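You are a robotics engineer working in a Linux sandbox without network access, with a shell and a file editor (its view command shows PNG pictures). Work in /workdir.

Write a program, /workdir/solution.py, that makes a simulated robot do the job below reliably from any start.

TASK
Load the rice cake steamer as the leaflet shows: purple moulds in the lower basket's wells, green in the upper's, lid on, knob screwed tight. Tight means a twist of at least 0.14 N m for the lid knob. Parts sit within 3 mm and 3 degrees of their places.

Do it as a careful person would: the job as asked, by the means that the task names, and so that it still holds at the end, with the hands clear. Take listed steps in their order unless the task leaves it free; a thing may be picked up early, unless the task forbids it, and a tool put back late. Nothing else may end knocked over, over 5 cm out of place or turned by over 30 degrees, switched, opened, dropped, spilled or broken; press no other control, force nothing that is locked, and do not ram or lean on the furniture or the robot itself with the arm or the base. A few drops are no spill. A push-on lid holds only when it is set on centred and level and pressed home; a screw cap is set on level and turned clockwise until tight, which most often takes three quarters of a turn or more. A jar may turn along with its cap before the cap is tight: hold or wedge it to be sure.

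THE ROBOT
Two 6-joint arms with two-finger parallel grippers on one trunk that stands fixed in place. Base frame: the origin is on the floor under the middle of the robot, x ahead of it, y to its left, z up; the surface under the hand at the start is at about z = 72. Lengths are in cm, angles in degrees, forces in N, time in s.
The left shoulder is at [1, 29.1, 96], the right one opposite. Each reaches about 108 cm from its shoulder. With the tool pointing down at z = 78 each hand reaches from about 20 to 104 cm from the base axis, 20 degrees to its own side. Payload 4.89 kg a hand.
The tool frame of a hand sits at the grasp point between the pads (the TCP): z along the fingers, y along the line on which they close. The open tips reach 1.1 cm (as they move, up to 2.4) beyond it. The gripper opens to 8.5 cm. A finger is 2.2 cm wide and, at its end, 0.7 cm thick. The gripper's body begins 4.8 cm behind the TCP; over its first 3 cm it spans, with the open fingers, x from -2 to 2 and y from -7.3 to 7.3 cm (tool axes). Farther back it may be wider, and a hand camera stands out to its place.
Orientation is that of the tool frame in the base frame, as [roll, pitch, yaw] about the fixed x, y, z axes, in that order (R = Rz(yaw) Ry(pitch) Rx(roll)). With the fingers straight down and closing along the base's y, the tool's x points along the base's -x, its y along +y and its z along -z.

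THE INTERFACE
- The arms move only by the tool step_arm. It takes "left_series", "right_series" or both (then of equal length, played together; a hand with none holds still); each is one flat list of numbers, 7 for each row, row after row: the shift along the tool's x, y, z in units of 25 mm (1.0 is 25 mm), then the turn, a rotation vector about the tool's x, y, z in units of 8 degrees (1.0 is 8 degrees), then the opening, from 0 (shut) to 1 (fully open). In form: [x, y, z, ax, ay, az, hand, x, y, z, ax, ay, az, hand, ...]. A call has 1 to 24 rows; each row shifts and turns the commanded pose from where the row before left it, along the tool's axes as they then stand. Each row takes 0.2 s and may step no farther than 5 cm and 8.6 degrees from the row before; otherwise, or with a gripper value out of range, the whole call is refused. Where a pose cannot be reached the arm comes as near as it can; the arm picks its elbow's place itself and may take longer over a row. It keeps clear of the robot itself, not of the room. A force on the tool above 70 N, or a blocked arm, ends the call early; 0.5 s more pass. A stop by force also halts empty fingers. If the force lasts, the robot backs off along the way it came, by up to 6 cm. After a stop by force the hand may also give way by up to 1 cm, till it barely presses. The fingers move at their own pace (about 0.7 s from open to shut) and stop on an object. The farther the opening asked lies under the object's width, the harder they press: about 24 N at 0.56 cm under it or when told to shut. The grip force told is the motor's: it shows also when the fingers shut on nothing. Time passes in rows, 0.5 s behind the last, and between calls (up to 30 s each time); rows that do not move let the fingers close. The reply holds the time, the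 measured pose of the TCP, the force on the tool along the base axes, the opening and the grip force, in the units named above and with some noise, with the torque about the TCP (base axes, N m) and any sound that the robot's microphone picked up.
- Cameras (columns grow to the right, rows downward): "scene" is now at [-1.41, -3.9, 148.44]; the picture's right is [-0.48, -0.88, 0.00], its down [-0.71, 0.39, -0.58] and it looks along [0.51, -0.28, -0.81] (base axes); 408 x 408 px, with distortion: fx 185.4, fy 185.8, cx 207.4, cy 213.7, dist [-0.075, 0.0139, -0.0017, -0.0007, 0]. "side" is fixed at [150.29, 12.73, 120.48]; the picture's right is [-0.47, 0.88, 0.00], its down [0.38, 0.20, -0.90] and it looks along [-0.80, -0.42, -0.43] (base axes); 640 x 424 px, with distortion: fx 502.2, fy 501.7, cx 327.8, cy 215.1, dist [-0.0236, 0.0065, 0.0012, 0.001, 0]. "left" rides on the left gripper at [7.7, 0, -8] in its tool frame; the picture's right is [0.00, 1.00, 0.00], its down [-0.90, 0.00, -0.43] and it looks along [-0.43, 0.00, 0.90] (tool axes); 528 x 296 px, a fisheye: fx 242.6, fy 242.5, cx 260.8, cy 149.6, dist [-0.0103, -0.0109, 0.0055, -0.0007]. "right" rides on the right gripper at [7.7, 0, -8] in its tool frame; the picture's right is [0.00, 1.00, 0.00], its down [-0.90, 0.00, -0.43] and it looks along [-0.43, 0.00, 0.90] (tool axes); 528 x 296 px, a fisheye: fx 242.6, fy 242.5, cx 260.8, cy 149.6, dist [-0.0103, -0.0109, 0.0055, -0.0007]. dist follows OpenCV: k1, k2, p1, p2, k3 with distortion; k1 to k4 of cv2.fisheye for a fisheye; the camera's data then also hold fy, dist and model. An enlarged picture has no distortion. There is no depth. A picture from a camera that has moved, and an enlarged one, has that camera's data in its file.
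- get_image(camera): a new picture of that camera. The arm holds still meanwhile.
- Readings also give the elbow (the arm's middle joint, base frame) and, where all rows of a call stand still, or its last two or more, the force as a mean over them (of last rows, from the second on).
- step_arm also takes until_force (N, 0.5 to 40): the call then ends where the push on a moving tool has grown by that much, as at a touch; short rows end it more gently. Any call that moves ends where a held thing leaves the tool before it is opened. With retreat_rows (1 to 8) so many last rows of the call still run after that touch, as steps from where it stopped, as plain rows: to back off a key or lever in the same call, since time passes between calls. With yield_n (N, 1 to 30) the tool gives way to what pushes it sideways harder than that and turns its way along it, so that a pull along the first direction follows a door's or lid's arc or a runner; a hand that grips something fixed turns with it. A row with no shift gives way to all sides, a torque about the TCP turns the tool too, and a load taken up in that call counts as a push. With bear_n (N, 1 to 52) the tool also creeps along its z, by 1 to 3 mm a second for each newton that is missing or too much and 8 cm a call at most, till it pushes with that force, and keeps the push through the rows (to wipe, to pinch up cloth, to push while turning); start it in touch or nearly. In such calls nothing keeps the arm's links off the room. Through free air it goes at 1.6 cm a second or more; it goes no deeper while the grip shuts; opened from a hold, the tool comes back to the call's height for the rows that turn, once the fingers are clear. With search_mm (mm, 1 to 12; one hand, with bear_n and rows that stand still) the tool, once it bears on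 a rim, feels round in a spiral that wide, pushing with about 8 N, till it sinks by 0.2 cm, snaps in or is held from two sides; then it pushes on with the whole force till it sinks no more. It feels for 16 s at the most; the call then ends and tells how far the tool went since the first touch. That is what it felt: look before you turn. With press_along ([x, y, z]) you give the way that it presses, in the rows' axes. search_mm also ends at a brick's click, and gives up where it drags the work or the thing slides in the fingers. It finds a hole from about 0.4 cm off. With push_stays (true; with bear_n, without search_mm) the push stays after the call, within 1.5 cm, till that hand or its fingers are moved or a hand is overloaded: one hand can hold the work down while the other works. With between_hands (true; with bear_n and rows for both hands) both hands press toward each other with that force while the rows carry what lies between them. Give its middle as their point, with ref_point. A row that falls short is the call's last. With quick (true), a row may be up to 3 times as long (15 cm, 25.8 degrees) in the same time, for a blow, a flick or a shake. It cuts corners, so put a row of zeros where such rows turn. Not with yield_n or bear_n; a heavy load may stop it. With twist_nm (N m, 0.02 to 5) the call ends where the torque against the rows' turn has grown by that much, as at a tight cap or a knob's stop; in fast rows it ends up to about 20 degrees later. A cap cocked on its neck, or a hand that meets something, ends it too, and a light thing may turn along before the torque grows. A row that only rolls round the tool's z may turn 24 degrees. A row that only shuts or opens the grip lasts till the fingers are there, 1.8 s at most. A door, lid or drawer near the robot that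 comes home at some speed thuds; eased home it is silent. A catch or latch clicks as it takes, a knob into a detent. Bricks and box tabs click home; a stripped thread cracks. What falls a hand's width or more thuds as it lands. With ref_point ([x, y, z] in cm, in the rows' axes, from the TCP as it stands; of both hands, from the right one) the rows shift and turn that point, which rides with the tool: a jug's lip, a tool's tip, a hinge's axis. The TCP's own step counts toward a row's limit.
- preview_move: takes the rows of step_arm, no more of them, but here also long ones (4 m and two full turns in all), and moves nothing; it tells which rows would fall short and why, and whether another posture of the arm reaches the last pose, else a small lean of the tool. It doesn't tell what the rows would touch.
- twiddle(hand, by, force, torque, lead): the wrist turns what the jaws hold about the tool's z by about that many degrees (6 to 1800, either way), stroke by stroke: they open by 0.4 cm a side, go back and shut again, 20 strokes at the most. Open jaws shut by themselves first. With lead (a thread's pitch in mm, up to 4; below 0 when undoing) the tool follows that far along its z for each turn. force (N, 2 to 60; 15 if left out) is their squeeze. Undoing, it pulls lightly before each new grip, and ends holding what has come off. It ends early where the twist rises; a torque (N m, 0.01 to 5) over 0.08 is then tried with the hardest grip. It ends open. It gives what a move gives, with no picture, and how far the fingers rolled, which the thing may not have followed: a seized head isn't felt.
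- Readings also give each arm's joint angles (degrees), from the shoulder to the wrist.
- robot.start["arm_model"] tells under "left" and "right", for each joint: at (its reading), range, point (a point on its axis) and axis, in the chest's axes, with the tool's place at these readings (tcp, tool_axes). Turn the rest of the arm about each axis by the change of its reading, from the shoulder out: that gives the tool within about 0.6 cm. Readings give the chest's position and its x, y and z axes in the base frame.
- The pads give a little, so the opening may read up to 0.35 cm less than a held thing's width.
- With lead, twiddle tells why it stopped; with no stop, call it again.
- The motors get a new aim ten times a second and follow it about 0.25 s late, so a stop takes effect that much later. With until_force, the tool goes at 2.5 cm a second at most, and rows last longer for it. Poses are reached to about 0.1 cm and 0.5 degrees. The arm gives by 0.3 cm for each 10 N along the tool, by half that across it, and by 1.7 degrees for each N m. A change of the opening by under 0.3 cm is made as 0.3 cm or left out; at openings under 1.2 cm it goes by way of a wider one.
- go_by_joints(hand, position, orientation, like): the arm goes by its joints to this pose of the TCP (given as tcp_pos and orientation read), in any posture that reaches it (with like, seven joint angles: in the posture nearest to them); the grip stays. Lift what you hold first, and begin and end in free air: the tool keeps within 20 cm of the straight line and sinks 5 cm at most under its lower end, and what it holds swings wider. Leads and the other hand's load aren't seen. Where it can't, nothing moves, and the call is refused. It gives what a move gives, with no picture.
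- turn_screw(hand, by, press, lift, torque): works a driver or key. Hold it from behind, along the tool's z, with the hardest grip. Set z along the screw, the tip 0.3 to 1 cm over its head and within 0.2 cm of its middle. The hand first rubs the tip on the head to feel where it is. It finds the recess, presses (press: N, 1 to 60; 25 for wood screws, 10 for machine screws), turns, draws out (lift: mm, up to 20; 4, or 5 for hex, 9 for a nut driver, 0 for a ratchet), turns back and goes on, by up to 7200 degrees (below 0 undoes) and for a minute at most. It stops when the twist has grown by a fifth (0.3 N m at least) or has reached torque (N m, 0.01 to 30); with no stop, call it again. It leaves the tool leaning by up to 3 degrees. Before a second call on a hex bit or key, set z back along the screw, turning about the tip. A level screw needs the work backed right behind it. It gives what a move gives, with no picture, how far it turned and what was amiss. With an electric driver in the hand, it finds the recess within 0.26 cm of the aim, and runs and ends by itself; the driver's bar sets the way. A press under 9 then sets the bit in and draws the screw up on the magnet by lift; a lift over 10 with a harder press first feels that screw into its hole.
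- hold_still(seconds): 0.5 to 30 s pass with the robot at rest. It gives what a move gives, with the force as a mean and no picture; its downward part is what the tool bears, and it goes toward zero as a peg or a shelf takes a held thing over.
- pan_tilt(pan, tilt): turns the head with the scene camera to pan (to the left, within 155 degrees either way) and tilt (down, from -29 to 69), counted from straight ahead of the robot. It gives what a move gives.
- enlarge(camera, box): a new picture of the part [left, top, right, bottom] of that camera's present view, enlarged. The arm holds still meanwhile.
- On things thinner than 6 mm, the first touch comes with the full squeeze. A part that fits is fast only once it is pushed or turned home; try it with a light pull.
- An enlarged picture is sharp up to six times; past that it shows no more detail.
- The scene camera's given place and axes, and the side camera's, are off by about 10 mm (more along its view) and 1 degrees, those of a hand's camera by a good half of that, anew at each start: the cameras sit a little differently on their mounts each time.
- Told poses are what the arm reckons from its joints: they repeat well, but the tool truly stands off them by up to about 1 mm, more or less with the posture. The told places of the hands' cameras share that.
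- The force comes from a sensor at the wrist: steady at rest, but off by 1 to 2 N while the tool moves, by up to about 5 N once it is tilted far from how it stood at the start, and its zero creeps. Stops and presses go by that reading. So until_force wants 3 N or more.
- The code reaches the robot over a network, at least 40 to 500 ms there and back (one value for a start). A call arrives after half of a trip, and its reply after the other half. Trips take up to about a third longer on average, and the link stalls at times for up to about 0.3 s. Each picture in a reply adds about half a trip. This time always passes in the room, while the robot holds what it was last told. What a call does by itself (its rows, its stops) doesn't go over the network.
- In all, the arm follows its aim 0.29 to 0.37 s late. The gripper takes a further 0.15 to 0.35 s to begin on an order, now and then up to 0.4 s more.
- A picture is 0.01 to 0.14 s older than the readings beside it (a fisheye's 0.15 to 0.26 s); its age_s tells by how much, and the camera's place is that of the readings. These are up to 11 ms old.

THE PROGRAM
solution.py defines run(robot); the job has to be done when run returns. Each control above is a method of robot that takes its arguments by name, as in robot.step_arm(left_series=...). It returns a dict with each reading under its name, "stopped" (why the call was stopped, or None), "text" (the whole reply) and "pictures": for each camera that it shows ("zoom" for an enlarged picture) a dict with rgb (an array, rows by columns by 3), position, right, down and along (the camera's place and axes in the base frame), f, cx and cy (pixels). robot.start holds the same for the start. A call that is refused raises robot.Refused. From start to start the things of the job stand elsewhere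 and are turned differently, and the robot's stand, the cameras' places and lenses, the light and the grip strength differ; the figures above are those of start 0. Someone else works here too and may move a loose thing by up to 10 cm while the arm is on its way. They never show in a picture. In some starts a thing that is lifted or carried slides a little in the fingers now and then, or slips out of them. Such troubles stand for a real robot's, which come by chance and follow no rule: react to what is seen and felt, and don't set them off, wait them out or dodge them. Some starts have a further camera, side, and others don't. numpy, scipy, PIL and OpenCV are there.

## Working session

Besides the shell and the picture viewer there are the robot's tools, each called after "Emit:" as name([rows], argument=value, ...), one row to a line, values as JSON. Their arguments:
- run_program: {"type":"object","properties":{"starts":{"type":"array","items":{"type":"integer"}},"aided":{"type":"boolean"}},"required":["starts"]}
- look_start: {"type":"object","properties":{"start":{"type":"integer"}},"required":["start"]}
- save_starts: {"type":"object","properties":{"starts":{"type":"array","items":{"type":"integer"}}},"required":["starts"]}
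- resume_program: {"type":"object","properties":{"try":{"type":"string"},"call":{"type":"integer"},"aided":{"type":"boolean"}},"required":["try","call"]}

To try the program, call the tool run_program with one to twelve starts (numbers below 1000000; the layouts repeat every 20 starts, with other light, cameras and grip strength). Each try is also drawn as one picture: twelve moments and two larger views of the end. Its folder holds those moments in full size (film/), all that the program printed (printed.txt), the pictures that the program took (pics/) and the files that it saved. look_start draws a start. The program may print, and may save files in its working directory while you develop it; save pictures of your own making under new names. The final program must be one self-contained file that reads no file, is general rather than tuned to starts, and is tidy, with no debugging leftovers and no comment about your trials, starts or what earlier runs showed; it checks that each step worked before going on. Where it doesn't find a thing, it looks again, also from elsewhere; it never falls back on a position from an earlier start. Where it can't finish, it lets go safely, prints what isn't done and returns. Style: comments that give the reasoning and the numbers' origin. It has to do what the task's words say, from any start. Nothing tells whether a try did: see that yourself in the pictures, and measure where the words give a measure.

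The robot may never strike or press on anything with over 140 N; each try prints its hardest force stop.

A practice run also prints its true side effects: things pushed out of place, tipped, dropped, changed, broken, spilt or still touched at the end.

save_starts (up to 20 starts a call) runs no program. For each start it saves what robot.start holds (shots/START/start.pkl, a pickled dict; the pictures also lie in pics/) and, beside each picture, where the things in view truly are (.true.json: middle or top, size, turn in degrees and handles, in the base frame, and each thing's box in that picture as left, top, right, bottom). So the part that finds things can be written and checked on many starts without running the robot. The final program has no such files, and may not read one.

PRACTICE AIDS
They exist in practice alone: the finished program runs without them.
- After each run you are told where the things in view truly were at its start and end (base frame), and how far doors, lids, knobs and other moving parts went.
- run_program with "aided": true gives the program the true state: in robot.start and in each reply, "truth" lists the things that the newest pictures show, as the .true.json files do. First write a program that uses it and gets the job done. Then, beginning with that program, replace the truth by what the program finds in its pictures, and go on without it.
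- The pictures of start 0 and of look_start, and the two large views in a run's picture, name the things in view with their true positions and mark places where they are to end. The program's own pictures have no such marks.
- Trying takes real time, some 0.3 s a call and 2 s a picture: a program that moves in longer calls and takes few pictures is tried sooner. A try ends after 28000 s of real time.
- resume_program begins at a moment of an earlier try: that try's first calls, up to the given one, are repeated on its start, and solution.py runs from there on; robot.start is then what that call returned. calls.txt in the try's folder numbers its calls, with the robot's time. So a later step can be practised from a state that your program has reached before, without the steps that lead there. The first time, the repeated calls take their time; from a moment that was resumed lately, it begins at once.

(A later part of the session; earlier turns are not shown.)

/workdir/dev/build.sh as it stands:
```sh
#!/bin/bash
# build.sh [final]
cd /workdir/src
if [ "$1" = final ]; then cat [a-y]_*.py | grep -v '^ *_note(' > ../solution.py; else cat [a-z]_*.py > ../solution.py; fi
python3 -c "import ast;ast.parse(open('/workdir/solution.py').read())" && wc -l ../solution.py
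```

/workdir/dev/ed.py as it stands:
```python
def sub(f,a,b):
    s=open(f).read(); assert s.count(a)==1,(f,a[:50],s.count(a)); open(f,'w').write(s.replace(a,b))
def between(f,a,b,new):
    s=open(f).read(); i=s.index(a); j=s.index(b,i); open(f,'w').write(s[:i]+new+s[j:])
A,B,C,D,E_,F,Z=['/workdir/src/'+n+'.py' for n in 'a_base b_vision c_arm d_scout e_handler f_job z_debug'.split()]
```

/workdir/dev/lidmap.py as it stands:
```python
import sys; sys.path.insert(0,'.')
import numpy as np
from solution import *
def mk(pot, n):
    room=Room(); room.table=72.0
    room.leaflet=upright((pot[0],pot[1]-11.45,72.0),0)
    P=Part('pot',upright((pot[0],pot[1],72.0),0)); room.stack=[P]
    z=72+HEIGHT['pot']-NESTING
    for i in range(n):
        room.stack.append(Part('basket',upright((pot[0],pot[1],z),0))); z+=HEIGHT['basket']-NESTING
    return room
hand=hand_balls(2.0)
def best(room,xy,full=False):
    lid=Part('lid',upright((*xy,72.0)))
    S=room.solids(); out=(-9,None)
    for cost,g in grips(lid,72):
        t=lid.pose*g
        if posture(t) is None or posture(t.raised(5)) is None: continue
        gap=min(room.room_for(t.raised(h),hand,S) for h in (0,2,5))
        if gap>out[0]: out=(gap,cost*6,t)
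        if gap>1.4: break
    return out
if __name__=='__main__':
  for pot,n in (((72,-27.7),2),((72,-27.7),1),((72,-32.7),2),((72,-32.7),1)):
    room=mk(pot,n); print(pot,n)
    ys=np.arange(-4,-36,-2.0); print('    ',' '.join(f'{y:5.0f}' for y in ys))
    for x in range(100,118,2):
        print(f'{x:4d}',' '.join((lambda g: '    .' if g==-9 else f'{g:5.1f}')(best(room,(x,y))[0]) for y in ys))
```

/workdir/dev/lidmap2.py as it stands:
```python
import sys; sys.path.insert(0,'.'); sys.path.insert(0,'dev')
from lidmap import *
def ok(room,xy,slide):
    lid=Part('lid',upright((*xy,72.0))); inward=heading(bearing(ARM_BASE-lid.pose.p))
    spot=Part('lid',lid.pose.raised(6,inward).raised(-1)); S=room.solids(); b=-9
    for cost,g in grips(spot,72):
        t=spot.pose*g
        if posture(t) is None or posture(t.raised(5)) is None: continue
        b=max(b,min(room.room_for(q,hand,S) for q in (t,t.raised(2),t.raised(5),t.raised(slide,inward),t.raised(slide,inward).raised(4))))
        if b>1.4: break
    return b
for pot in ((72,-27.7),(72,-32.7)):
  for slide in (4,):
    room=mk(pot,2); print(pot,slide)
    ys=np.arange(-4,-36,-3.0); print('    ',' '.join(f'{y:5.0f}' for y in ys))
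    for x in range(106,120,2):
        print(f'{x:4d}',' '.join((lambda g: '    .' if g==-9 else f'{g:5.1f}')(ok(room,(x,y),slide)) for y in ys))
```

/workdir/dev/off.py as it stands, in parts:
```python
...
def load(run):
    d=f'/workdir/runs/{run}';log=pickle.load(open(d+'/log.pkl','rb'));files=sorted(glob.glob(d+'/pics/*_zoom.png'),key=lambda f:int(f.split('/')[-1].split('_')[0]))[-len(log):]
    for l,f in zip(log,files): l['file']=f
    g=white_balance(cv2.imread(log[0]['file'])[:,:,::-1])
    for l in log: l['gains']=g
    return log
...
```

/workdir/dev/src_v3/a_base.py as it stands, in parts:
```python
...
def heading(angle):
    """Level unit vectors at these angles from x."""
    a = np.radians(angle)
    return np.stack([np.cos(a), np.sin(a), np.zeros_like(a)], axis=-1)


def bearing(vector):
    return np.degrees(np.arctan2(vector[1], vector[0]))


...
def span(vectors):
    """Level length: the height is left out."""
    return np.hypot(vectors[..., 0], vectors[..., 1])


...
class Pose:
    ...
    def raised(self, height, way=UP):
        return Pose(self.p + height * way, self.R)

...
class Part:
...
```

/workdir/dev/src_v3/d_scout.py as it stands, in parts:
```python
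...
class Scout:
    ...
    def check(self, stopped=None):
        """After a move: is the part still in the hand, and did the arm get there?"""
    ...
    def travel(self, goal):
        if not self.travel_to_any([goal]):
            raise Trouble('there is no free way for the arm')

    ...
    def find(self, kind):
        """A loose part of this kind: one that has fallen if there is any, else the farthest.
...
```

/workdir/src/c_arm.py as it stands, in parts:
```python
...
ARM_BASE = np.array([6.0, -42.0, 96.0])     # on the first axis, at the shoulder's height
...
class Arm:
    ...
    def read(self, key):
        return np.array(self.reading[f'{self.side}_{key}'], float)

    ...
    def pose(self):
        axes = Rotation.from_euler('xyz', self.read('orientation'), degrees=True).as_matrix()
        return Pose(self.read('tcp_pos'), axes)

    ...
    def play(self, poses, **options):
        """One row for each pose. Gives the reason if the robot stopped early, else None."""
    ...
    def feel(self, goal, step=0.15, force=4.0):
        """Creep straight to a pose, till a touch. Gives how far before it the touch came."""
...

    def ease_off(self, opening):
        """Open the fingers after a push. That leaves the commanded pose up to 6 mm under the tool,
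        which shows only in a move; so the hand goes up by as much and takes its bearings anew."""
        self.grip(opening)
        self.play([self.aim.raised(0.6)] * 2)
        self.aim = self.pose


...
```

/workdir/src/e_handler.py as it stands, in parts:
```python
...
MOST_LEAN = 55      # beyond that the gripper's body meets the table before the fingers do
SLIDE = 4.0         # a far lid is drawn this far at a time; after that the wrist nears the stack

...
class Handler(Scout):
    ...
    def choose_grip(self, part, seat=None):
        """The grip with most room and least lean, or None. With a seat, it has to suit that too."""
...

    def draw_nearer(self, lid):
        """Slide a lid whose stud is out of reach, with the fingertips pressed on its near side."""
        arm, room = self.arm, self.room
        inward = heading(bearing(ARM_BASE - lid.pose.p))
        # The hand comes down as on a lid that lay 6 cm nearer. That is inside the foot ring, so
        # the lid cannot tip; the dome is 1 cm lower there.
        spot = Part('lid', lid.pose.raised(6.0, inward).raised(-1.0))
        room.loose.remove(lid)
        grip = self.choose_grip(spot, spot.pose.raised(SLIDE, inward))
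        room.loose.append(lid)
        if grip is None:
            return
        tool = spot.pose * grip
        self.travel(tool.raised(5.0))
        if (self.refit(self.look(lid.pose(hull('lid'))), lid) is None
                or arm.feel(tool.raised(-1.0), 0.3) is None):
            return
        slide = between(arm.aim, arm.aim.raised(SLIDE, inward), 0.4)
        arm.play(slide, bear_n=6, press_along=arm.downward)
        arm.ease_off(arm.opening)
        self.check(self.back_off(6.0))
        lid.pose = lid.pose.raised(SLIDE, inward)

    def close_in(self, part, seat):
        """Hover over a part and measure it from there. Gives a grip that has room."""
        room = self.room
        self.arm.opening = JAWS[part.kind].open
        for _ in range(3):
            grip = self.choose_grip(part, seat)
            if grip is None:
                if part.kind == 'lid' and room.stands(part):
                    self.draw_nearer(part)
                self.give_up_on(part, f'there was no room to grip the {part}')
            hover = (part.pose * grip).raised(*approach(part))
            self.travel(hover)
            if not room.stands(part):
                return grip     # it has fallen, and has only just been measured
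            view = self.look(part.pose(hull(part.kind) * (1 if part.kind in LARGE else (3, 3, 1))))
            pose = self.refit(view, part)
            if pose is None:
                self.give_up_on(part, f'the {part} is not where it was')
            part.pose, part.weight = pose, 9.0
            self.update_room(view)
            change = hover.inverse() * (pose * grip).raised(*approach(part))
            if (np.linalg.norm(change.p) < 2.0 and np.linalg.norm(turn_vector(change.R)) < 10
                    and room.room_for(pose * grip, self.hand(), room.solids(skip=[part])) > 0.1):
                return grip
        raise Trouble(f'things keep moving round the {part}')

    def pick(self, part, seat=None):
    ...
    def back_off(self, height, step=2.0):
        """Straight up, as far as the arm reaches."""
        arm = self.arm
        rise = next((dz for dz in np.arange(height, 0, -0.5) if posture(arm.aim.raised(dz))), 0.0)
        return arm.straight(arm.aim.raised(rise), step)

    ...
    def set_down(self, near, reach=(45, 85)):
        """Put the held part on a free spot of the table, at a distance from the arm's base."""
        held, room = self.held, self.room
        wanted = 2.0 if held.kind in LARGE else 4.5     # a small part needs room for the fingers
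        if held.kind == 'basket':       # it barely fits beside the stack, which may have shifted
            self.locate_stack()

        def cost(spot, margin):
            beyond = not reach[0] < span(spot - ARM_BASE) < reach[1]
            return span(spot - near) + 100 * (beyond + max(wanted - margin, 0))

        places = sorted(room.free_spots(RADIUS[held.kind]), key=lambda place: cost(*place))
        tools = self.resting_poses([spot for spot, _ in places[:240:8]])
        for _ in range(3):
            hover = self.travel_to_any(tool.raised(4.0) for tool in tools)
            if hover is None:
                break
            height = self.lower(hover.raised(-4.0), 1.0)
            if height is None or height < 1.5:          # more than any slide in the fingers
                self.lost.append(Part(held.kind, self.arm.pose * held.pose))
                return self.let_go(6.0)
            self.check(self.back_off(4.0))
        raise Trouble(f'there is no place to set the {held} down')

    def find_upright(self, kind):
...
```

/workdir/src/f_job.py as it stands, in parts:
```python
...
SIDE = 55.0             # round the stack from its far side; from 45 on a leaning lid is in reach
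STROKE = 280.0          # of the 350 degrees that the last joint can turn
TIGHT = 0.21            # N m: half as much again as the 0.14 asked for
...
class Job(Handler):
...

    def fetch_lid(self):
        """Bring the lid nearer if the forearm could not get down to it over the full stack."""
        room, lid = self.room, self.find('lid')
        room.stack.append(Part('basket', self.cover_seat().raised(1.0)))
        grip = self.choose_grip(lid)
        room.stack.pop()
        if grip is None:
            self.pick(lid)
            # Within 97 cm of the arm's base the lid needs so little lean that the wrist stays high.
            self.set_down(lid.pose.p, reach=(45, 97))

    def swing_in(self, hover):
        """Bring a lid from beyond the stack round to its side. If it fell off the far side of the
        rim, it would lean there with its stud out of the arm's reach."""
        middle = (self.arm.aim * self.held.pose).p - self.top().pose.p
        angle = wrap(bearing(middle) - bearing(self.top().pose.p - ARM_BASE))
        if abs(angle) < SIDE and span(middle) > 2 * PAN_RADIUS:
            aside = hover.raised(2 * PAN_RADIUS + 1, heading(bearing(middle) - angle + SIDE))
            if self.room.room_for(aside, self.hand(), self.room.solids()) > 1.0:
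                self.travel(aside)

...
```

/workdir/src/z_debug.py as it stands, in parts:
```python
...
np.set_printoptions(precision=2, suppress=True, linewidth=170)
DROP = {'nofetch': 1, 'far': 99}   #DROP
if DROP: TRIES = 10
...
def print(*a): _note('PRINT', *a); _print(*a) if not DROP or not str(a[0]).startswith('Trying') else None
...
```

```bash
cd /workdir && python3 - <<'E'
import sys,re
sys.path.insert(0,'dev')
from ed import *
s=open(E_).read()
a=s.index('    def draw_nearer'); b=s.index('    def close_in')
s=s[:a]+'''    def draw_nearer(self, lid):
        """Slide a lid whose stud is out of reach, with the shut fingers pressed on its dome."""
        arm, room = self.arm, self.room
        inward = heading(bearing(ARM_BASE - lid.pose.p))
        # The hand comes down as on a lid that lay 4 cm nearer; the dome is 0.6 cm lower there.
        # From 5 cm on it is so steep that the pads would skid before the lid moved.
        spot = Part('lid', lid.pose.raised(4.0, inward).raised(-0.6))
        room.loose.remove(lid)
        grip = self.choose_grip(spot, spot.pose.raised(SLIDE, inward))
        room.loose.append(lid)
        if grip is None:
            return
        arm.opening = 0.0
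        self.travel((spot.pose * grip).raised(4.0))
        touch = arm.feel((spot.pose * grip).raised(-0.5), 0.25)
        if touch is not None and touch < 1.2:       # else the lid is not where it was seen
            # The push builds up in rows that stand still. At 20 N the lid's weight hardly counts.
            rows = [arm.aim] * 8 + between(arm.aim, arm.aim.raised(SLIDE, inward), 0.2)
            arm.play(rows, bear_n=20, press_along=arm.downward)
            arm.ease_off(0.0)
            lid.pose = lid.pose.raised(SLIDE, inward)
        self.check(self.back_off(5.0))

'''+s[b:]
s=s.replace("SLIDE = 4.0         # a far lid is drawn this far at a time; after that the wrist nears the stack","SLIDE = 3.0         # a far lid is drawn this far at a time, or the low wrist would near the stack")
open(E_,'w').write(s)
s=open(F).read()
a=s.index('    def fetch_lid'); b=s.index('    def swing_in')
s=s[:a]+'''    def fetch_lid(self):
        """Bring a far lid nearer while the stack is still low enough to reach over."""
        lid = self.find('lid')
        if span(lid.pose.p - ARM_BASE) > EASY_REACH + 2:
            self.pick(lid)
            self.set_down(lid.pose.p, reach=(45, EASY_REACH))

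'''+s[b:]
s=s.replace('''STROKE = 280.0 ''','''EASY_REACH = 93.0       # from the arm's base; at 103 the forearm only just clears the full stack
STROKE = 280.0 ''')
open(F,'w').write(s)
E
dev/build.sh; sed -i 's/raised(6,inward).raised(-1)/raised(4,inward).raised(-0.6)/; s/for slide in (4,)/for n,slide in ((1,3),(2,3))/; s/mk(pot,2); print(pot,slide)/mk(pot,n); print(pot,n)/; s/range(106,120,2)/range(108,117,1)/' dev/lidmap2.py; python3 dev/lidmap2.py
```

```text
2207 ../solution.py
(72, -27.7) 1
        -4    -7   -10   -13   -16   -19   -22   -25   -28   -31   -34
 108   1.5   2.5   4.0   5.4   5.7   4.5   6.3   5.5   2.1   2.3   1.7
 109   1.2   2.9   2.4   3.7   5.3   5.5   2.3   4.1   3.2   2.4   1.9
 110  -2.3   1.2   2.6   2.0   3.6   3.5   4.3   3.7   3.1   2.5   2.1
 111  -3.5  -2.4   0.9   2.2   2.0   2.4   3.8   3.3   1.4   2.4   1.5
 112     .     .  -0.7   0.5   0.4   1.3   2.2   1.9   2.2   0.9   0.1
 113     .     .     .  -3.0  -1.1   0.1  -1.3   0.2   0.6   0.1  -1.0
 114     .     .     .  -4.4  -3.3  -1.4  -2.7  -1.5   0.0  -1.4  -2.2
 115     .     .     .     .     .  -5.0  -4.5  -5.5  -4.5  -4.8  -3.1
 116     .     .     .     .     .     .     .  -7.9  -9.0  -7.8     .
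(72, -27.7) 2
        -4    -7   -10   -13   -16   -19   -22   -25   -28   -31   -34
 108  -2.0  -0.9   0.5   1.5   1.8   2.6   2.6   2.8   2.1   2.3   1.7
 109  -2.6  -0.7  -1.2  -0.1   1.5   1.6   2.3   2.6   2.8   1.6   0.6
 110  -5.3  -2.0  -0.9  -1.1  -0.1   1.2   1.2   1.1   1.3   0.8   0.2
 111  -6.6  -4.9  -2.2  -1.5  -1.7  -0.4  -0.2  -0.5   1.1  -0.4   0.1
 112     .     .  -3.5  -3.0  -3.3  -1.4  -1.7  -2.1  -0.5  -2.0  -1.4
 113     .     .     .  -4.7  -4.7  -3.6  -3.6  -3.2  -2.1  -3.6  -1.9
 114     .     .     .  -6.2  -5.4  -4.9  -4.8  -4.4  -3.6  -4.9  -3.2
 115     .     .     .     .     .  -6.2  -6.0  -5.5  -4.5  -5.9  -6.0
 116     .     .     .     .     .     .     .  -7.9  -9.0  -7.8     .
(72, -32.7) 1
        -4    -7   -10   -13   -16   -19   -22   -25   -28   -31   -34
 108   1.5   3.3   4.3   5.6   5.7   7.1   7.1   5.6   6.6   5.5   3.3
 109   1.3   2.9   2.8   4.1   5.8   5.7   6.8   7.1   7.1   5.4   4.5
 110  -2.3   1.3   2.7   2.6   4.4   5.8   5.5   5.7   3.6   5.3   4.6
 111  -3.7  -2.2   1.1   2.8   2.9   4.2   4.4   3.5   5.4   3.9   3.0
 112     .     .  -0.5   1.3   1.2   2.5   2.9   2.4   3.9   2.4   2.8
 113     .     .     .  -1.5  -0.3   0.9   0.5   1.2   2.4   0.8   2.3
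 114     .     .     .  -3.2  -1.6  -0.8  -0.9   0.1   0.9  -0.6   0.7
 115     .     .     .     .     .  -3.8  -2.9  -1.1  -0.1  -2.3  -2.6
 116     .     .     .     .     .     .     .  -4.2  -4.5  -3.3  -5.5
(72, -32.7) 2
        -4    -7   -10   -13   -16   -19   -22   -25   -28   -31   -34
 108  -2.3  -0.2   1.1   1.6   1.8   3.3   3.1   4.3   4.1   4.2   3.3
 109  -2.3  -0.9  -0.2   0.7   2.0   1.8   3.1   3.2   3.3   2.9   3.2
 110  -5.2  -2.3  -1.1   0.0   0.9   2.0   1.5   1.8   2.7   1.5   1.8
 111  -6.7  -5.1  -2.6  -0.9  -0.7   0.5   0.7   1.5   1.6   0.5   1.4
 112     .     .  -3.7  -2.2  -2.0  -0.9  -0.8  -0.0   0.1  -0.4  -0.1
 113     .     .     .  -4.7  -3.2  -2.5  -2.8  -1.6  -1.3  -0.4  -1.5
 114     .     .     .  -6.9  -5.0  -3.3  -3.9  -3.1  -1.6  -1.6  -2.8
 115     .     .     .     .     .  -5.9  -5.3  -4.1  -3.0  -3.0  -4.3
 116     .     .     .     .     .     .     .  -6.0  -5.6  -4.2  -5.5
```

Emit:
run_program(starts=[615,9,1], aided=true)

```text
start 615: the program ran to its end; ended at 769 s after 394 calls; force stops 0; side effects: none; picture: runs/060_start615/film.png
truly, at the start (base frame, cm): steamer pot middle [72.0, -27.7, 74.7], turned -180.0 degrees; steamer basket middle [95.2, -30.9, 74.4], turned 142.0 degrees; purple cake mould middle [81.9, -7.3, 73.4], turned -15.0 degrees; purple cake mould middle [91.8, -11.8, 73.4], turned -141.0 degrees; purple cake mould middle [77.6, -15.2, 73.4], turned 70.0 degrees; purple cake mould middle [51.7, -13.2, 73.4], turned -92.0 degrees; purple cake mould middle [66.8, -13.2, 73.4], turned 12.0 degrees; steamer basket middle [48.5, -30.9, 74.4], turned -142.0 degrees; green cake mould middle [58.6, -7.4, 73.4], turned -129.0 degrees; green cake mould middle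 [44.1, -6.7, 73.4], turned 174.0 degrees; green cake mould middle [34.9, -13.7, 73.4], turned -164.0 degrees; green cake mould middle [30.2, -24.7, 73.4], turned -70.0 degrees; green cake mould middle [74.1, -7.6, 73.4], turned 139.0 degrees; steamer lid middle [107.6, -15.2, 73.9], turned 176.0 degrees; lid knob middle [31.4, -36.5, 73.4], turned 157.0 degrees; steamer leaflet middle [72.8, -49.4, 85.3], turned -180.0 degrees
truly, at the end (base frame, cm): steamer pot middle [72.0, -27.7, 74.7], turned 180.0 degrees; steamer basket middle [72.1, -27.6, 79.1], turned -180.0 degrees; purple cake mould middle [76.4, -28.9, 78.5], turned 45.0 degrees; purple cake mould middle [72.1, -32.3, 78.5], turned -161.0 degrees; purple cake mould middle [74.8, -23.9, 78.5], turned 69.0 degrees; purple cake mould middle [67.7, -29.1, 78.5], turned -42.0 degrees; purple cake mould middle [69.3, -23.9, 78.5], turned 89.0 degrees; steamer basket middle [72.0, -27.6, 83.2], turned 180.0 degrees; green cake mould middle [76.4, -29.0, 82.6], turned -49.0 degrees; green cake mould middle [74.8, -23.8, 82.6], turned -127.0 degrees; green cake mould middle [69.3, -23.9, 82.6], turned 86.0 degrees; green cake mould middle [67.7, -29.0, 82.6], turned -11.0 degrees; green cake mould middle [72.1, -32.2, 82.6], turned 178.0 degrees; steamer lid middle [72.1, -27.7, 86.8], turned 172.0 degrees; lid knob middle [72.1, -27.7, 89.1], turned 50.0 degrees; steamer leaflet middle [72.8, -49.4, 85.3], turned -180.0 degrees
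The knob is tight at 0.22 N m.
The steamer is loaded and closed.

start 9: the program ran to its end; ended at 830 s after 378 calls; force stops 0; side effects: none; picture: runs/060_start9/film.png
truly, at the start (base frame, cm): steamer pot middle [72.0, -27.7, 74.7], turned -180.0 degrees; steamer basket middle [98.1, -30.6, 74.4], turned 140.0 degrees; purple cake mould middle [88.7, -12.9, 73.4], turned 74.0 degrees; purple cake mould middle [72.5, -11.2, 73.4], turned 82.0 degrees; purple cake mould middle [55.0, -13.0, 73.4], turned 16.0 degrees; purple cake mould middle [78.8, -10.1, 73.4], turned 94.0 degrees; purple cake mould middle [62.3, -14.2, 73.4], turned 174.0 degrees; steamer basket middle [48.5, -30.9, 74.4], turned -142.0 degrees; green cake mould middle [35.0, -10.0, 73.4], turned -18.0 degrees; green cake mould middle [42.2, -12.9, 73.4], turned 45.0 degrees; green cake mould middle [65.6, -7.3, 73.4], turned 29.0 degrees; green cake mould middle [28.3, -8.3, 73.4], turned -25.0 degrees; green cake mould middle [57.1, -6.3, 73.4], turned 168.0 degrees; steamer lid middle [107.6, -13.4, 73.9], turned -176.0 degrees; lid knob middle [31.0, -34.0, 73.4], turned -133.0 degrees; steamer leaflet middle [72.0, -48.9, 85.3], turned -180.0 degrees
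truly, at the end (base frame, cm): steamer pot middle [72.0, -27.7, 74.7], turned 180.0 degrees; steamer basket middle [72.1, -27.6, 79.1], turned -180.0 degrees; purple cake mould middle [72.0, -32.3, 78.5], turned 54.0 degrees; purple cake mould middle [74.7, -24.0, 78.5], turned -28.0 degrees; purple cake mould middle [67.6, -29.1, 78.5], turned -104.0 degrees; purple cake mould middle [76.4, -29.1, 78.5], turned 124.0 degrees; purple cake mould middle [69.2, -23.9, 78.5], turned -117.0 degrees; steamer basket middle [72.0, -27.6, 83.2], turned 180.0 degrees; green cake mould middle [69.4, -23.8, 82.6], turned 11.0 degrees; green cake mould middle [74.7, -23.9, 82.6], turned -66.0 degrees; green cake mould middle [72.0, -32.1, 82.6], turned 68.0 degrees; green cake mould middle [67.7, -29.0, 82.6], turned -166.0 degrees; green cake mould middle [76.4, -29.0, 82.6], turned -112.0 degrees; steamer lid middle [72.0, -27.7, 86.8], turned 173.0 degrees; lid knob middle [72.0, -27.7, 89.1], turned -161.0 degrees; steamer leaflet middle [72.0, -48.9, 85.3], turned -180.0 degrees
The knob is tight at 0.24 N m.
The steamer is loaded and closed.

start 1: the program ran to its end; ended at 722 s after 371 calls; force stops 0; side effects: none; picture: runs/060_start1/film.png
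truly, at the start (base frame, cm): steamer pot middle [72.0, -32.7, 74.7], turned -180.0 degrees; steamer basket middle [95.5, -35.7, 74.4], turned 140.0 degrees; purple cake mould middle [62.0, -12.8, 73.4], turned 79.0 degrees; purple cake mould middle [78.5, -13.0, 73.4], turned -64.0 degrees; purple cake mould middle [94.4, -12.8, 73.4], turned -48.0 degrees; purple cake mould middle [68.3, -18.7, 73.4], turned -180.0 degrees; purple cake mould middle [55.5, -13.1, 73.4], turned -83.0 degrees; steamer basket middle [48.4, -32.8, 74.4], turned -149.0 degrees; green cake mould middle [29.9, -16.9, 73.4], turned 10.0 degrees; green cake mould middle [78.0, -19.3, 73.4], turned 97.0 degrees; green cake mould middle [30.3, -38.1, 73.4], turned -104.0 degrees; green cake mould middle [46.3, -11.9, 73.4], turned -9.0 degrees; green cake mould middle [30.1, -31.0, 73.4], turned -36.0 degrees; steamer lid middle [109.2, -20.0, 73.9], turned -179.0 degrees; lid knob middle [37.3, -15.2, 73.4], turned -79.0 degrees; steamer leaflet middle [72.0, -53.8, 85.3], turned -180.0 degrees
truly, at the end (base frame, cm): steamer pot middle [72.0, -32.7, 74.7], turned 180.0 degrees; steamer basket middle [72.0, -32.6, 79.1], turned -180.0 degrees; purple cake mould middle [69.3, -29.0, 78.5], turned 170.0 degrees; purple cake mould middle [76.5, -34.1, 78.5], turned 177.0 degrees; purple cake mould middle [72.0, -37.3, 78.5], turned -108.0 degrees; purple cake mould middle [74.8, -29.0, 78.5], turned 110.0 degrees; purple cake mould middle [67.7, -34.1, 78.5], turned -34.0 degrees; steamer basket middle [72.1, -32.7, 83.2], turned 180.0 degrees; green cake mould middle [74.8, -28.9, 82.6], turned -100.0 degrees; green cake mould middle [72.1, -37.3, 82.6], turned 77.0 degrees; green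 cake mould middle [67.7, -34.1, 82.6], turned -78.0 degrees; green cake mould middle [76.5, -34.0, 82.6], turned 51.0 degrees; green cake mould middle [69.4, -29.0, 82.6], turned 24.0 degrees; steamer lid middle [72.1, -32.7, 86.8], turned 174.0 degrees; lid knob middle [72.1, -32.7, 89.1], turned -95.0 degrees; steamer leaflet middle [72.0, -53.8, 85.3], turned -180.0 degrees
The knob is tight at 0.24 N m.
The steamer is loaded and closed.
```

```bash
cd /workdir && for d in runs/060_*; do echo == $d; grep "drawn\|tracked lid\|STOP\|short\|PRINT\|picked lid" $d/notes.txt | cut -c1-150; grep -B1 "'bear_n': 20" $d/moves.txt | grep -v '^--' | sed -E "s/, 'press_along': \[[^]]*\]//" | cut -c1-125; done; python3 - <<'E'
import json,cv2,numpy as np
# table's far edge in picture 300 of the failed try
f='runs/054_start615/pics/300_zoom'; d=json.load(open(f+'.json')); h,w=cv2.imread(f+'.png').shape[:2]
P,R,D,A=[np.array(d[k]) for k in('position','right','down','along')]
for u,v in ((143,54),(395,190),(20,240)):
    r=A+R*(u*w/400-d['cx'])/d['f']+D*(v*h/400-d['cy'])/d['f']; print(np.round(P+r*(72-P[2])/r[2],1))
E
```

```text
== runs/060_start1
[233 t430] drawn [105.67 -20.71  72.04] [101.79 -21.51  80.78]
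[233 t430] PRINT Trying again: there was no room to grip the lid.
[245 t448] tracked lid [105.67 -20.71  73.99] -> [(array([109.15, -19.95,  73.99]), 'err [-0.05  0.05  0.09] tilt 0.0/0')] 2
[253 t470] short [-0.1  -0.1  -0.94] [-0.12  0.83  0.06] t: 469.5 | left_tcp_pos: [45.06, 32.0, 107.95] | left_orientation: [179.9, -0.1, -179.9] | le
[253 t470] PRINT Trying again: the arm stopped (it fell short of its aim).
[263 t494] short [-0.16 -0.05 -0.8 ] [-0.15  0.74 -0.  ] t: 493.7 | left_tcp_pos: [45.06, 32.0, 107.95] | left_orientation: [179.9, -0.1, -179.9] | le
[263 t494] PRINT Trying again: the arm stopped (it fell short of its aim).
[273 t517] short [-0.2  -0.08 -0.85] [0.04 0.8  0.08] t: 517.4 | left_tcp_pos: [45.05, 32.01, 107.95] | left_orientation: [179.9, -0.1, -179.9] | left
[273 t517] PRINT Trying again: the arm stopped (it fell short of its aim).
[279 t528] PRINT Trying again: the lid is not where it was.
[291 t545] tracked lid [100.35 -21.83  73.99] -> [(array([100.76, -21.62,  73.99]), 'err [-0.04  0.08  0.09] tilt 0.0/0')] 2
[300 t561] picked lid [100.9  -21.61  72.04] err [0.1  0.09 0.09] tilt 0.0/0 [-1.92 -0.    5.31] 16.1 0.55
[360 t708] STOP stopped in row 4 (right hand): the torque grew by the amount asked; the commande [] [72.06, -32.6, 91.35] 3.2
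[368 t717] PRINT The knob is tight at 0.24 N m.
[368 t717] PRINT The steamer is loaded and closed.
[229 t420.3] 18 {'until_force': 4.0} dz 4.09 [104.71, -20.94, 77.18] F [-1.2, -0.4, 0.6] T [0.07, -0.13, 0.02] w 0.0 | right 
[230 t425.8] 24 {'bear_n': 20} dz -1.21 [101.9, -21.47, 76.25] F [1.6, 0.3, 15.6] T [0.0, -0.14, 0.01] w 0.0 | right joints a
[249 t460.3] 18 {'until_force': 4.0} dz 3.98 [105.06, -20.8, 77.26] F [-0.7, -1.0, 1.7] T [0.17, -0.05, 0.1] w 0.0 | right jo
[250 t465.9] 24 {'bear_n': 20} dz -1.31 [102.55, -21.26, 77.21] F [6.9, 1.5, 20.2] T [0.15, -0.26, 0.01] w 0.0 | right joints
[259 t484.6] 19 {'until_force': 4.0} dz 4.23 [102.5, -21.47, 77.21] F [-0.4, 0.1, 1.7] T [0.0, -0.08, 0.03] w 0.0 | right joi
[260 t490.1] 24 {'bear_n': 20} dz -0.95 [99.94, -22.0, 77.2] F [6.4, 2.1, 18.8] T [0.16, -0.24, 0.0] w 0.0 | right joints all
[269 t508.2] 18 {'until_force': 4.0} dz 4.37 [99.94, -22.14, 77.15] F [-1.1, -0.7, 1.4] T [0.13, -0.11, 0.06] w 0.0 | right j
[270 t513.8] 24 {'bear_n': 20} dz -0.58 [97.39, -22.68, 77.13] F [6.8, 1.9, 19.9] T [0.21, -0.12, -0.01] w 0.0 | right joints
== runs/060_start615
[95 t186] PRINT Trying again: the fingers missed the purple mould.
[249 t458] short [-0.17 -0.03 -0.89] [-0.04  0.79  0.07] t: 458.2 | left_tcp_pos: [44.98, 31.96, 107.97] | left_orientation: [-180.0, 0.0, -179.9] | l
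[249 t458] PRINT Trying again: the arm stopped (it fell short of its aim).
[259 t482] short [-0.17 -0.01 -0.61] [-0.08  0.5   0.03] t: 482.4 | left_tcp_pos: [44.97, 31.96, 107.97] | left_orientation: [-180.0, 0.0, -179.9] | l
[259 t482] PRINT Trying again: the arm stopped (it fell short of its aim).
[265 t493] PRINT Trying again: the lid is not where it was.
[277 t512] tracked lid [101.5  -16.82  74.01] -> [(array([104.89, -15.83,  74.01]), 'err [0.09 0.07 0.11] tilt 0.0/0')] 2
[285 t533] short [-0.14 -0.06 -0.86] [-0.09  0.84 -0.13] t: 532.6 | left_tcp_pos: [44.98, 31.98, 107.98] | left_orientation: [-180.0, 0.0, -179.9] | l
[285 t533] PRINT Trying again: the arm stopped (it fell short of its aim).
[295 t556] short [-0.17 -0.04 -0.83] [ 0.04  0.71 -0.01] t: 556.1 | left_tcp_pos: [44.98, 31.98, 107.98] | left_orientation: [-180.0, 0.0, -179.9] | l
[295 t556] PRINT Trying again: the arm stopped (it fell short of its aim).
[301 t566] PRINT Trying again: the lid is not where it was.
[313 t585] tracked lid [ 99.09 -17.37  74.01] -> [(array([ 99.32, -17.31,  74.01]), 'err [ 0.12 -0.01  0.11] tilt 0.0/0')] 2
[322 t600] picked lid [ 99.38 -17.38  72.06] err [ 0.18 -0.08  0.11] tilt 0.0/0 [-1.94  0.    5.48] 16.0 0.58
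[383 t755] STOP stopped in row 6 (right hand): the torque grew by the amount asked; the commande [] [72.08, -27.73, 91.37] 3.28
[391 t764] PRINT The knob is tight at 0.22 N m.
[391 t764] PRINT The steamer is loaded and closed.
[245 t448.8] 19 {'until_force': 4.0} dz 4.12 [103.46, -16.27, 77.38] F [-0.5, 2.3, 0.6] T [-0.25, 0.01, -0.09] w 0.0 | right 
[246 t454.4] 24 {'bear_n': 20} dz -1.18 [100.87, -16.93, 77.34] F [7.8, 4.4, 20.3] T [-0.32, -0.22, -0.09] w 0.0 | right join
[255 t473.1] 18 {'until_force': 4.0} dz 4.32 [100.91, -16.94, 77.32] F [0.2, 2.2, -0.1] T [-0.28, 0.06, -0.06] w 0.0 | right 
[256 t478.6] 24 {'bear_n': 20} dz -0.82 [98.22, -17.6, 76.53] F [3.9, 2.7, 16.6] T [-0.23, -0.05, -0.04] w 0.0 | right joints
[281 t523.5] 18 {'until_force': 4.0} dz 4.22 [101.17, -16.74, 77.42] F [0.3, 2.1, 0.0] T [-0.24, 0.08, -0.04] w 0.0 | right j
[282 t528.9] 23 {'bear_n': 20} dz -0.93 [98.56, -17.37, 77.38] F [8.8, 5.1, 20.2] T [-0.25, -0.08, -0.01] w 0.0 | right joint
[291 t547.0] 18 {'until_force': 4.0} dz 4.37 [98.62, -17.31, 77.34] F [0.4, 0.9, 1.0] T [-0.12, 0.11, 0.01] w 0.0 | right joi
[292 t552.4] 23 {'bear_n': 20} dz -0.60 [96.18, -18.01, 77.31] F [7.8, 4.3, 19.5] T [-0.18, 0.01, 0.01] w 0.0 | right joints 
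== runs/060_start9
[233 t483] drawn [104.23 -14.6   72.05] [100.5  -15.79  80.74]
[233 t483] PRINT Trying again: there was no room to grip the lid.
[245 t505] tracked lid [104.23 -14.6   74.  ] -> [(array([107.67, -13.46,  74.  ]), 'err [-0.03 -0.06  0.1 ] tilt 0.0/0')] 2
[254 t535] short [-0.15  0.01 -0.82] [-0.18  0.76 -0.11] t: 534.9 | left_tcp_pos: [45.01, 31.94, 107.99] | left_orientation: [-179.9, -0.1, 180.0] | l
[254 t535] PRINT Trying again: the arm stopped (it fell short of its aim).
[264 t561] short [-0.14 -0.04 -0.79] [-0.03  0.79  0.04] t: 561.0 | left_tcp_pos: [45.03, 31.94, 108.0] | left_orientation: [-179.9, -0.1, 180.0] | le
[264 t561] PRINT Trying again: the arm stopped (it fell short of its aim).
[274 t587] short [-0.14 -0.05 -0.69] [-0.13  0.62 -0.06] t: 587.2 | left_tcp_pos: [45.01, 31.94, 107.99] | left_orientation: [-179.9, -0.1, 180.0] | l
[274 t587] PRINT Trying again: the arm stopped (it fell short of its aim).
[284 t607] PRINT Trying again: the fingers missed the lid.
[296 t628] tracked lid [ 99.51 -15.7   74.  ] -> [(array([ 98.92, -16.08,  74.  ]), 'err [ 0.02 -0.08  0.1 ] tilt 0.0/0')] 2
[306 t650] picked lid [ 98.97 -16.05  72.05] err [ 0.07 -0.05  0.1 ] tilt 0.0/0 [-1.87  0.    5.25] 16.1 0.56
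[366 t812] STOP stopped in row 6 (right hand): the torque grew by the amount asked; the commande [] [72.03, -27.74, 91.42] 3.28
[375 t824] PRINT The knob is tight at 0.24 N m.
[375 t824] PRINT The steamer is loaded and closed.
[229 t472.9] 18 {'until_force': 4.0} dz 4.11 [103.34, -14.94, 77.08] F [0.0, 0.1, 0.9] T [-0.04, 0.07, 0.02] w 0.0 | right jo
[230 t478.6] 24 {'bear_n': 20} dz -1.22 [100.64, -15.71, 76.17] F [2.0, 1.6, 15.5] T [-0.02, 0.02, 0.05] w 0.0 | right joints
[250 t525.0] 19 {'until_force': 4.0} dz 3.99 [103.74, -14.72, 77.17] F [0.7, 1.0, 1.1] T [-0.11, 0.11, 0.0] w 0.0 | right joi
[251 t530.6] 23 {'bear_n': 20} dz -1.28 [101.16, -15.46, 77.12] F [7.2, 3.1, 18.3] T [-0.04, -0.15, 0.04] w 0.0 | right joint
[260 t551.2] 19 {'until_force': 4.0} dz 4.24 [101.2, -15.31, 77.15] F [0.1, 0.7, 0.9] T [-0.11, 0.08, 0.01] w 0.0 | right joi
[261 t556.8] 23 {'bear_n': 20} dz -0.99 [98.63, -16.03, 77.12] F [8.2, 2.5, 19.5] T [-0.1, -0.05, 0.01] w 0.0 | right joints 
[270 t577.4] 18 {'until_force': 4.0} dz 4.39 [98.58, -15.92, 77.1] F [-0.2, 0.2, 0.9] T [-0.03, 0.01, 0.0] w 0.0 | right join
[271 t583.0] 23 {'bear_n': 20} dz -0.60 [96.08, -16.58, 77.05] F [7.9, 3.1, 20.3] T [-0.08, -0.03, 0.03] w 0.0 | right joints
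[119.2  -2.8  72. ]
[119.5 -50.4  72. ]
[82.4 -2.  72. ]
```

```bash
cd /workdir && python3 - <<'E'
import sys,re
sys.path.insert(0,'dev')
from ed import *
sub(C,'''    def ease_off(self, opening):
        """Open the fingers after a push. That leaves the commanded pose up to 6 mm under the tool,
        which shows only in a move; so the hand goes up by as much and takes its bearings anew."""
        self.grip(opening)
        self.play([self.aim.raised(0.6)] * 2)
''','''    def ease_off(self, opening, rise=0.6):
        """Open the fingers after a push. One of 8 N leaves the commanded pose 6 mm under the tool,
        which shows only in a move; so the hand goes up by as much and takes its bearings anew."""
        self.grip(opening)
        self.play([self.aim.raised(rise)] * 2)
''')
sub(E_,"arm.ease_off(0.0)\n","arm.ease_off(0.0, 2.0)\n")
sub(E_,'''        # The hand comes down as on a lid that lay 4 cm nearer; the dome is 0.6 cm lower there.
        # From 5 cm on it is so steep that the pads would skid before the lid moved.
        spot = Part('lid', lid.pose.raised(4.0, inward).raised(-0.6))
''','''        # The hand comes down as on a lid that lay 3.7 cm nearer; the dome is 0.5 cm lower there.
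        # Beyond 4.5 cm it is so steep that the pads would skid before the lid moved.
        spot = Part('lid', lid.pose.raised(3.7, inward).raised(-0.5))
''')
sub(E_,'''        self.check(self.back_off(5.0))

    def close_in''','''        self.check(self.back_off(4.0))

    def close_in''')
sub(Z,"DROP = {'nofetch': 1, 'far': 99}   #DROP","DROP = {'far': 101}   #DROP")
E
dev/build.sh
```

```text
2207 ../solution.py
```

Emit:
run_program(starts=[244,18,3,14])

```text
start 244: the program ran to its end; ended at 713 s after 366 calls; force stops 0; side effects: none; picture: runs/061_start244/film.png
truly, at the start (base frame, cm): steamer pot middle [72.0, -32.7, 74.7], turned -180.0 degrees; steamer basket middle [96.5, -35.2, 74.4], turned 140.0 degrees; purple cake mould middle [72.6, -12.1, 73.4], turned -112.0 degrees; purple cake mould middle [93.3, -16.4, 73.4], turned 138.0 degrees; purple cake mould middle [75.7, -19.2, 73.4], turned -58.0 degrees; purple cake mould middle [84.5, -12.8, 73.4], turned -98.0 degrees; purple cake mould middle [55.5, -15.8, 73.4], turned -162.0 degrees; steamer basket middle [48.5, -35.9, 74.4], turned -142.0 degrees; green cake mould middle [30.9, -14.0, 73.4], turned 138.0 degrees; green cake mould middle [62.2, -12.6, 73.4], turned 119.0 degrees; green cake mould middle [43.5, -18.0, 73.4], turned 152.0 degrees; green cake mould middle [30.7, -32.2, 73.4], turned -80.0 degrees; green cake mould middle [39.2, -10.8, 73.4], turned 150.0 degrees; steamer lid middle [107.2, -19.7, 73.9], turned -180.0 degrees; lid knob middle [28.9, -23.8, 73.4], turned -107.0 degrees; steamer leaflet middle [72.0, -53.8, 85.3], turned -180.0 degrees
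truly, at the end (base frame, cm): steamer pot middle [72.1, -32.7, 74.7], turned 180.0 degrees; steamer basket middle [72.1, -32.7, 79.1], turned 180.0 degrees; purple cake mould middle [69.4, -29.0, 78.5], turned -51.0 degrees; purple cake mould middle [72.0, -37.3, 78.5], turned 118.0 degrees; purple cake mould middle [74.8, -28.9, 78.5], turned -88.0 degrees; purple cake mould middle [76.6, -34.1, 78.5], turned 142.0 degrees; purple cake mould middle [67.7, -34.1, 78.5], turned 68.0 degrees; steamer basket middle [72.1, -32.7, 83.2], turned 180.0 degrees; green cake mould middle [69.4, -28.9, 82.6], turned -162.0 degrees; green cake mould middle [72.1, -37.3, 82.6], turned 129.0 degrees; green cake mould middle [74.8, -28.9, 82.6], turned -148.0 degrees; green cake mould middle [67.6, -34.1, 82.6], turned -60.0 degrees; green cake mould middle [76.5, -34.0, 82.6], turned 50.0 degrees; steamer lid middle [72.2, -32.7, 86.8], turned -173.0 degrees; lid knob middle [72.2, -32.7, 89.1], turned 148.0 degrees; steamer leaflet middle [72.0, -53.8, 85.3], turned -180.0 degrees
The knob is tight at 0.23 N m.
The steamer is loaded and closed.

start 18: the program ran to its end; ended at 817 s after 382 calls; force stops 0; side effects: none; picture: runs/061_start18/film.png
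truly, at the start (base frame, cm): steamer pot middle [72.0, -27.7, 74.7], turned -180.0 degrees; steamer basket middle [96.5, -30.4, 74.4], turned 140.0 degrees; purple cake mould middle [75.2, -6.5, 73.4], turned -46.0 degrees; purple cake mould middle [91.9, -8.5, 73.4], turned -148.0 degrees; purple cake mould middle [84.5, -9.1, 73.4], turned -28.0 degrees; purple cake mould middle [77.5, -13.2, 73.4], turned 167.0 degrees; purple cake mould middle [62.6, -11.3, 73.4], turned -132.0 degrees; steamer basket middle [48.5, -30.9, 74.4], turned -142.0 degrees; green cake mould middle [46.8, -8.1, 73.4], turned -170.0 degrees; green cake mould middle [28.6, -17.1, 73.4], turned -108.0 degrees; green cake mould middle [29.4, -7.9, 73.4], turned -112.0 degrees; green cake mould middle [39.5, -8.9, 73.4], turned 122.0 degrees; green cake mould middle [55.3, -8.7, 73.4], turned -145.0 degrees; steamer lid middle [106.5, -13.7, 73.9], turned -180.0 degrees; lid knob middle [30.9, -26.5, 73.4], turned -160.0 degrees; steamer leaflet middle [72.0, -48.9, 85.3], turned -180.0 degrees
truly, at the end (base frame, cm): steamer pot middle [72.0, -27.7, 74.7], turned 180.0 degrees; steamer basket middle [72.1, -27.6, 79.1], turned -180.0 degrees; purple cake mould middle [74.8, -23.9, 78.5], turned -156.0 degrees; purple cake mould middle [72.1, -32.4, 78.5], turned -178.0 degrees; purple cake mould middle [76.5, -29.1, 78.5], turned 32.0 degrees; purple cake mould middle [69.3, -24.0, 78.5], turned -136.0 degrees; purple cake mould middle [67.6, -29.1, 78.5], turned -82.0 degrees; steamer basket middle [72.0, -27.8, 83.2], turned -180.0 degrees; green cake mould middle [76.4, -29.1, 82.6], turned 90.0 degrees; green cake mould middle [67.6, -29.2, 82.6], turned 122.0 degrees;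 green cake mould middle [69.3, -23.9, 82.6], turned -62.0 degrees; green cake mould middle [74.7, -23.9, 82.6], turned -168.0 degrees; green cake mould middle [72.1, -32.3, 82.6], turned -135.0 degrees; steamer lid middle [72.1, -27.7, 86.8], turned 174.0 degrees; lid knob middle [72.1, -27.7, 89.1], turned 112.0 degrees; steamer leaflet middle [72.0, -48.9, 85.3], turned -180.0 degrees
The knob is tight at 0.25 N m.
The steamer is loaded and closed.

start 3: the program ran to its end; ended at 725 s after 368 calls; force stops 0; side effects: none; picture: runs/061_start3/film.png
truly, at the start (base frame, cm): steamer pot middle [72.0, -32.7, 74.7], turned -180.0 degrees; steamer basket middle [95.2, -35.9, 74.4], turned 142.0 degrees; purple cake mould middle [87.8, -12.6, 73.4], turned -118.0 degrees; purple cake mould middle [90.0, -18.9, 73.4], turned 180.0 degrees; purple cake mould middle [59.0, -11.8, 73.4], turned -173.0 degrees; purple cake mould middle [67.1, -11.7, 73.4], turned 172.0 degrees; purple cake mould middle [72.7, -19.3, 73.4], turned 172.0 degrees; steamer basket middle [47.7, -35.5, 74.4], turned -147.0 degrees; green cake mould middle [39.3, -13.9, 73.4], turned 130.0 degrees; green cake mould middle [55.1, -18.2, 73.4], turned -47.0 degrees; green cake mould middle [30.0, -22.8, 73.4], turned -15.0 degrees; green cake mould middle [30.7, -33.1, 73.4], turned 175.0 degrees; green cake mould middle [74.7, -11.4, 73.4], turned 165.0 degrees; steamer lid middle [108.7, -17.7, 73.9], turned 178.0 degrees; lid knob middle [45.8, -14.9, 73.4], turned -131.0 degrees; steamer leaflet middle [77.7, -54.7, 85.3], turned -180.0 degrees
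truly, at the end (base frame, cm): steamer pot middle [72.0, -32.7, 74.7], turned 180.0 degrees; steamer basket middle [72.1, -32.6, 79.1], turned 180.0 degrees; purple cake mould middle [76.4, -34.1, 78.5], turned 122.0 degrees; purple cake mould middle [72.2, -37.2, 78.5], turned 130.0 degrees; purple cake mould middle [67.7, -34.1, 78.5], turned 53.0 degrees; purple cake mould middle [69.4, -28.9, 78.5], turned -119.0 degrees; purple cake mould middle [74.8, -28.9, 78.5], turned 132.0 degrees; steamer basket middle [72.1, -32.7, 83.2], turned 180.0 degrees; green cake mould middle [74.8, -28.9, 82.6], turned -160.0 degrees; green cake mould middle [76.5, -34.2, 82.6], turned -155.0 degrees; green cake mould middle [69.4, -28.9, 82.6], turned 42.0 degrees; green cake mould middle [67.7, -34.1, 82.6], turned -174.0 degrees; green cake mould middle [72.0, -37.3, 82.6], turned 175.0 degrees; steamer lid middle [72.0, -32.7, 86.8], turned 169.0 degrees; lid knob middle [72.0, -32.7, 89.1], turned 110.0 degrees; steamer leaflet middle [77.7, -54.7, 85.3], turned -180.0 degrees
The knob is tight at 0.25 N m.
The steamer is loaded and closed.

start 14: the program ran to its end; ended at 667 s after 348 calls; force stops 0; side effects: none; picture: runs/061_start14/film.png
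truly, at the start (base frame, cm): steamer pot middle [69.8, -34.0, 74.7], turned 180.0 degrees; steamer basket middle [95.2, -35.9, 74.4], turned 142.0 degrees; purple cake mould middle [64.6, -19.4, 73.4], turned 34.0 degrees; purple cake mould middle [77.5, -18.3, 73.4], turned 75.0 degrees; purple cake mould middle [44.7, -20.0, 73.4], turned 69.0 degrees; purple cake mould middle [55.2, -35.3, 73.4], turned 133.0 degrees; purple cake mould middle [90.3, -18.0, 73.4], turned 173.0 degrees; steamer basket middle [33.3, -40.7, 74.4], turned -70.0 degrees; green cake mould middle [51.4, -20.6, 73.4], turned -34.0 degrees; green cake mould middle [63.0, -12.8, 73.4], turned 161.0 degrees; green cake mould middle [36.2, -22.5, 73.4], turned -75.0 degrees; green cake mould middle [29.4, -21.4, 73.4], turned 102.0 degrees; green cake mould middle [36.8, -13.9, 73.4], turned -119.0 degrees; steamer lid middle [107.0, -19.1, 73.9], turned -179.0 degrees; lid knob middle [29.1, -15.6, 73.4], turned -95.0 degrees; steamer leaflet middle [72.0, -53.8, 85.3], turned -180.0 degrees
truly, at the end (base frame, cm): steamer pot middle [69.8, -33.9, 74.7], turned 180.0 degrees; steamer basket middle [69.8, -33.9, 79.1], turned 180.0 degrees; purple cake mould middle [72.5, -30.2, 78.5], turned 114.0 degrees; purple cake mould middle [74.2, -35.4, 78.5], turned -45.0 degrees; purple cake mould middle [65.4, -35.4, 78.5], turned 119.0 degrees; purple cake mould middle [67.1, -30.2, 78.5], turned 72.0 degrees; purple cake mould middle [69.8, -38.6, 78.5], turned 142.0 degrees; steamer basket middle [69.8, -34.0, 83.2], turned -180.0 degrees; green cake mould middle [74.2, -35.4, 82.6], turned 26.0 degrees; green cake mould middle [69.8, -38.6, 82.6], turned 71.0 degrees; green cake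 mould middle [67.0, -30.3, 82.6], turned -164.0 degrees; green cake mould middle [65.4, -35.5, 82.6], turned 172.0 degrees; green cake mould middle [72.5, -30.2, 82.6], turned -60.0 degrees; steamer lid middle [69.7, -34.0, 86.8], turned -174.0 degrees; lid knob middle [69.7, -34.0, 89.1], turned 154.0 degrees; steamer leaflet middle [72.0, -53.8, 85.3], turned -180.0 degrees
The knob is tight at 0.23 N m.
The steamer is loaded and closed.
```

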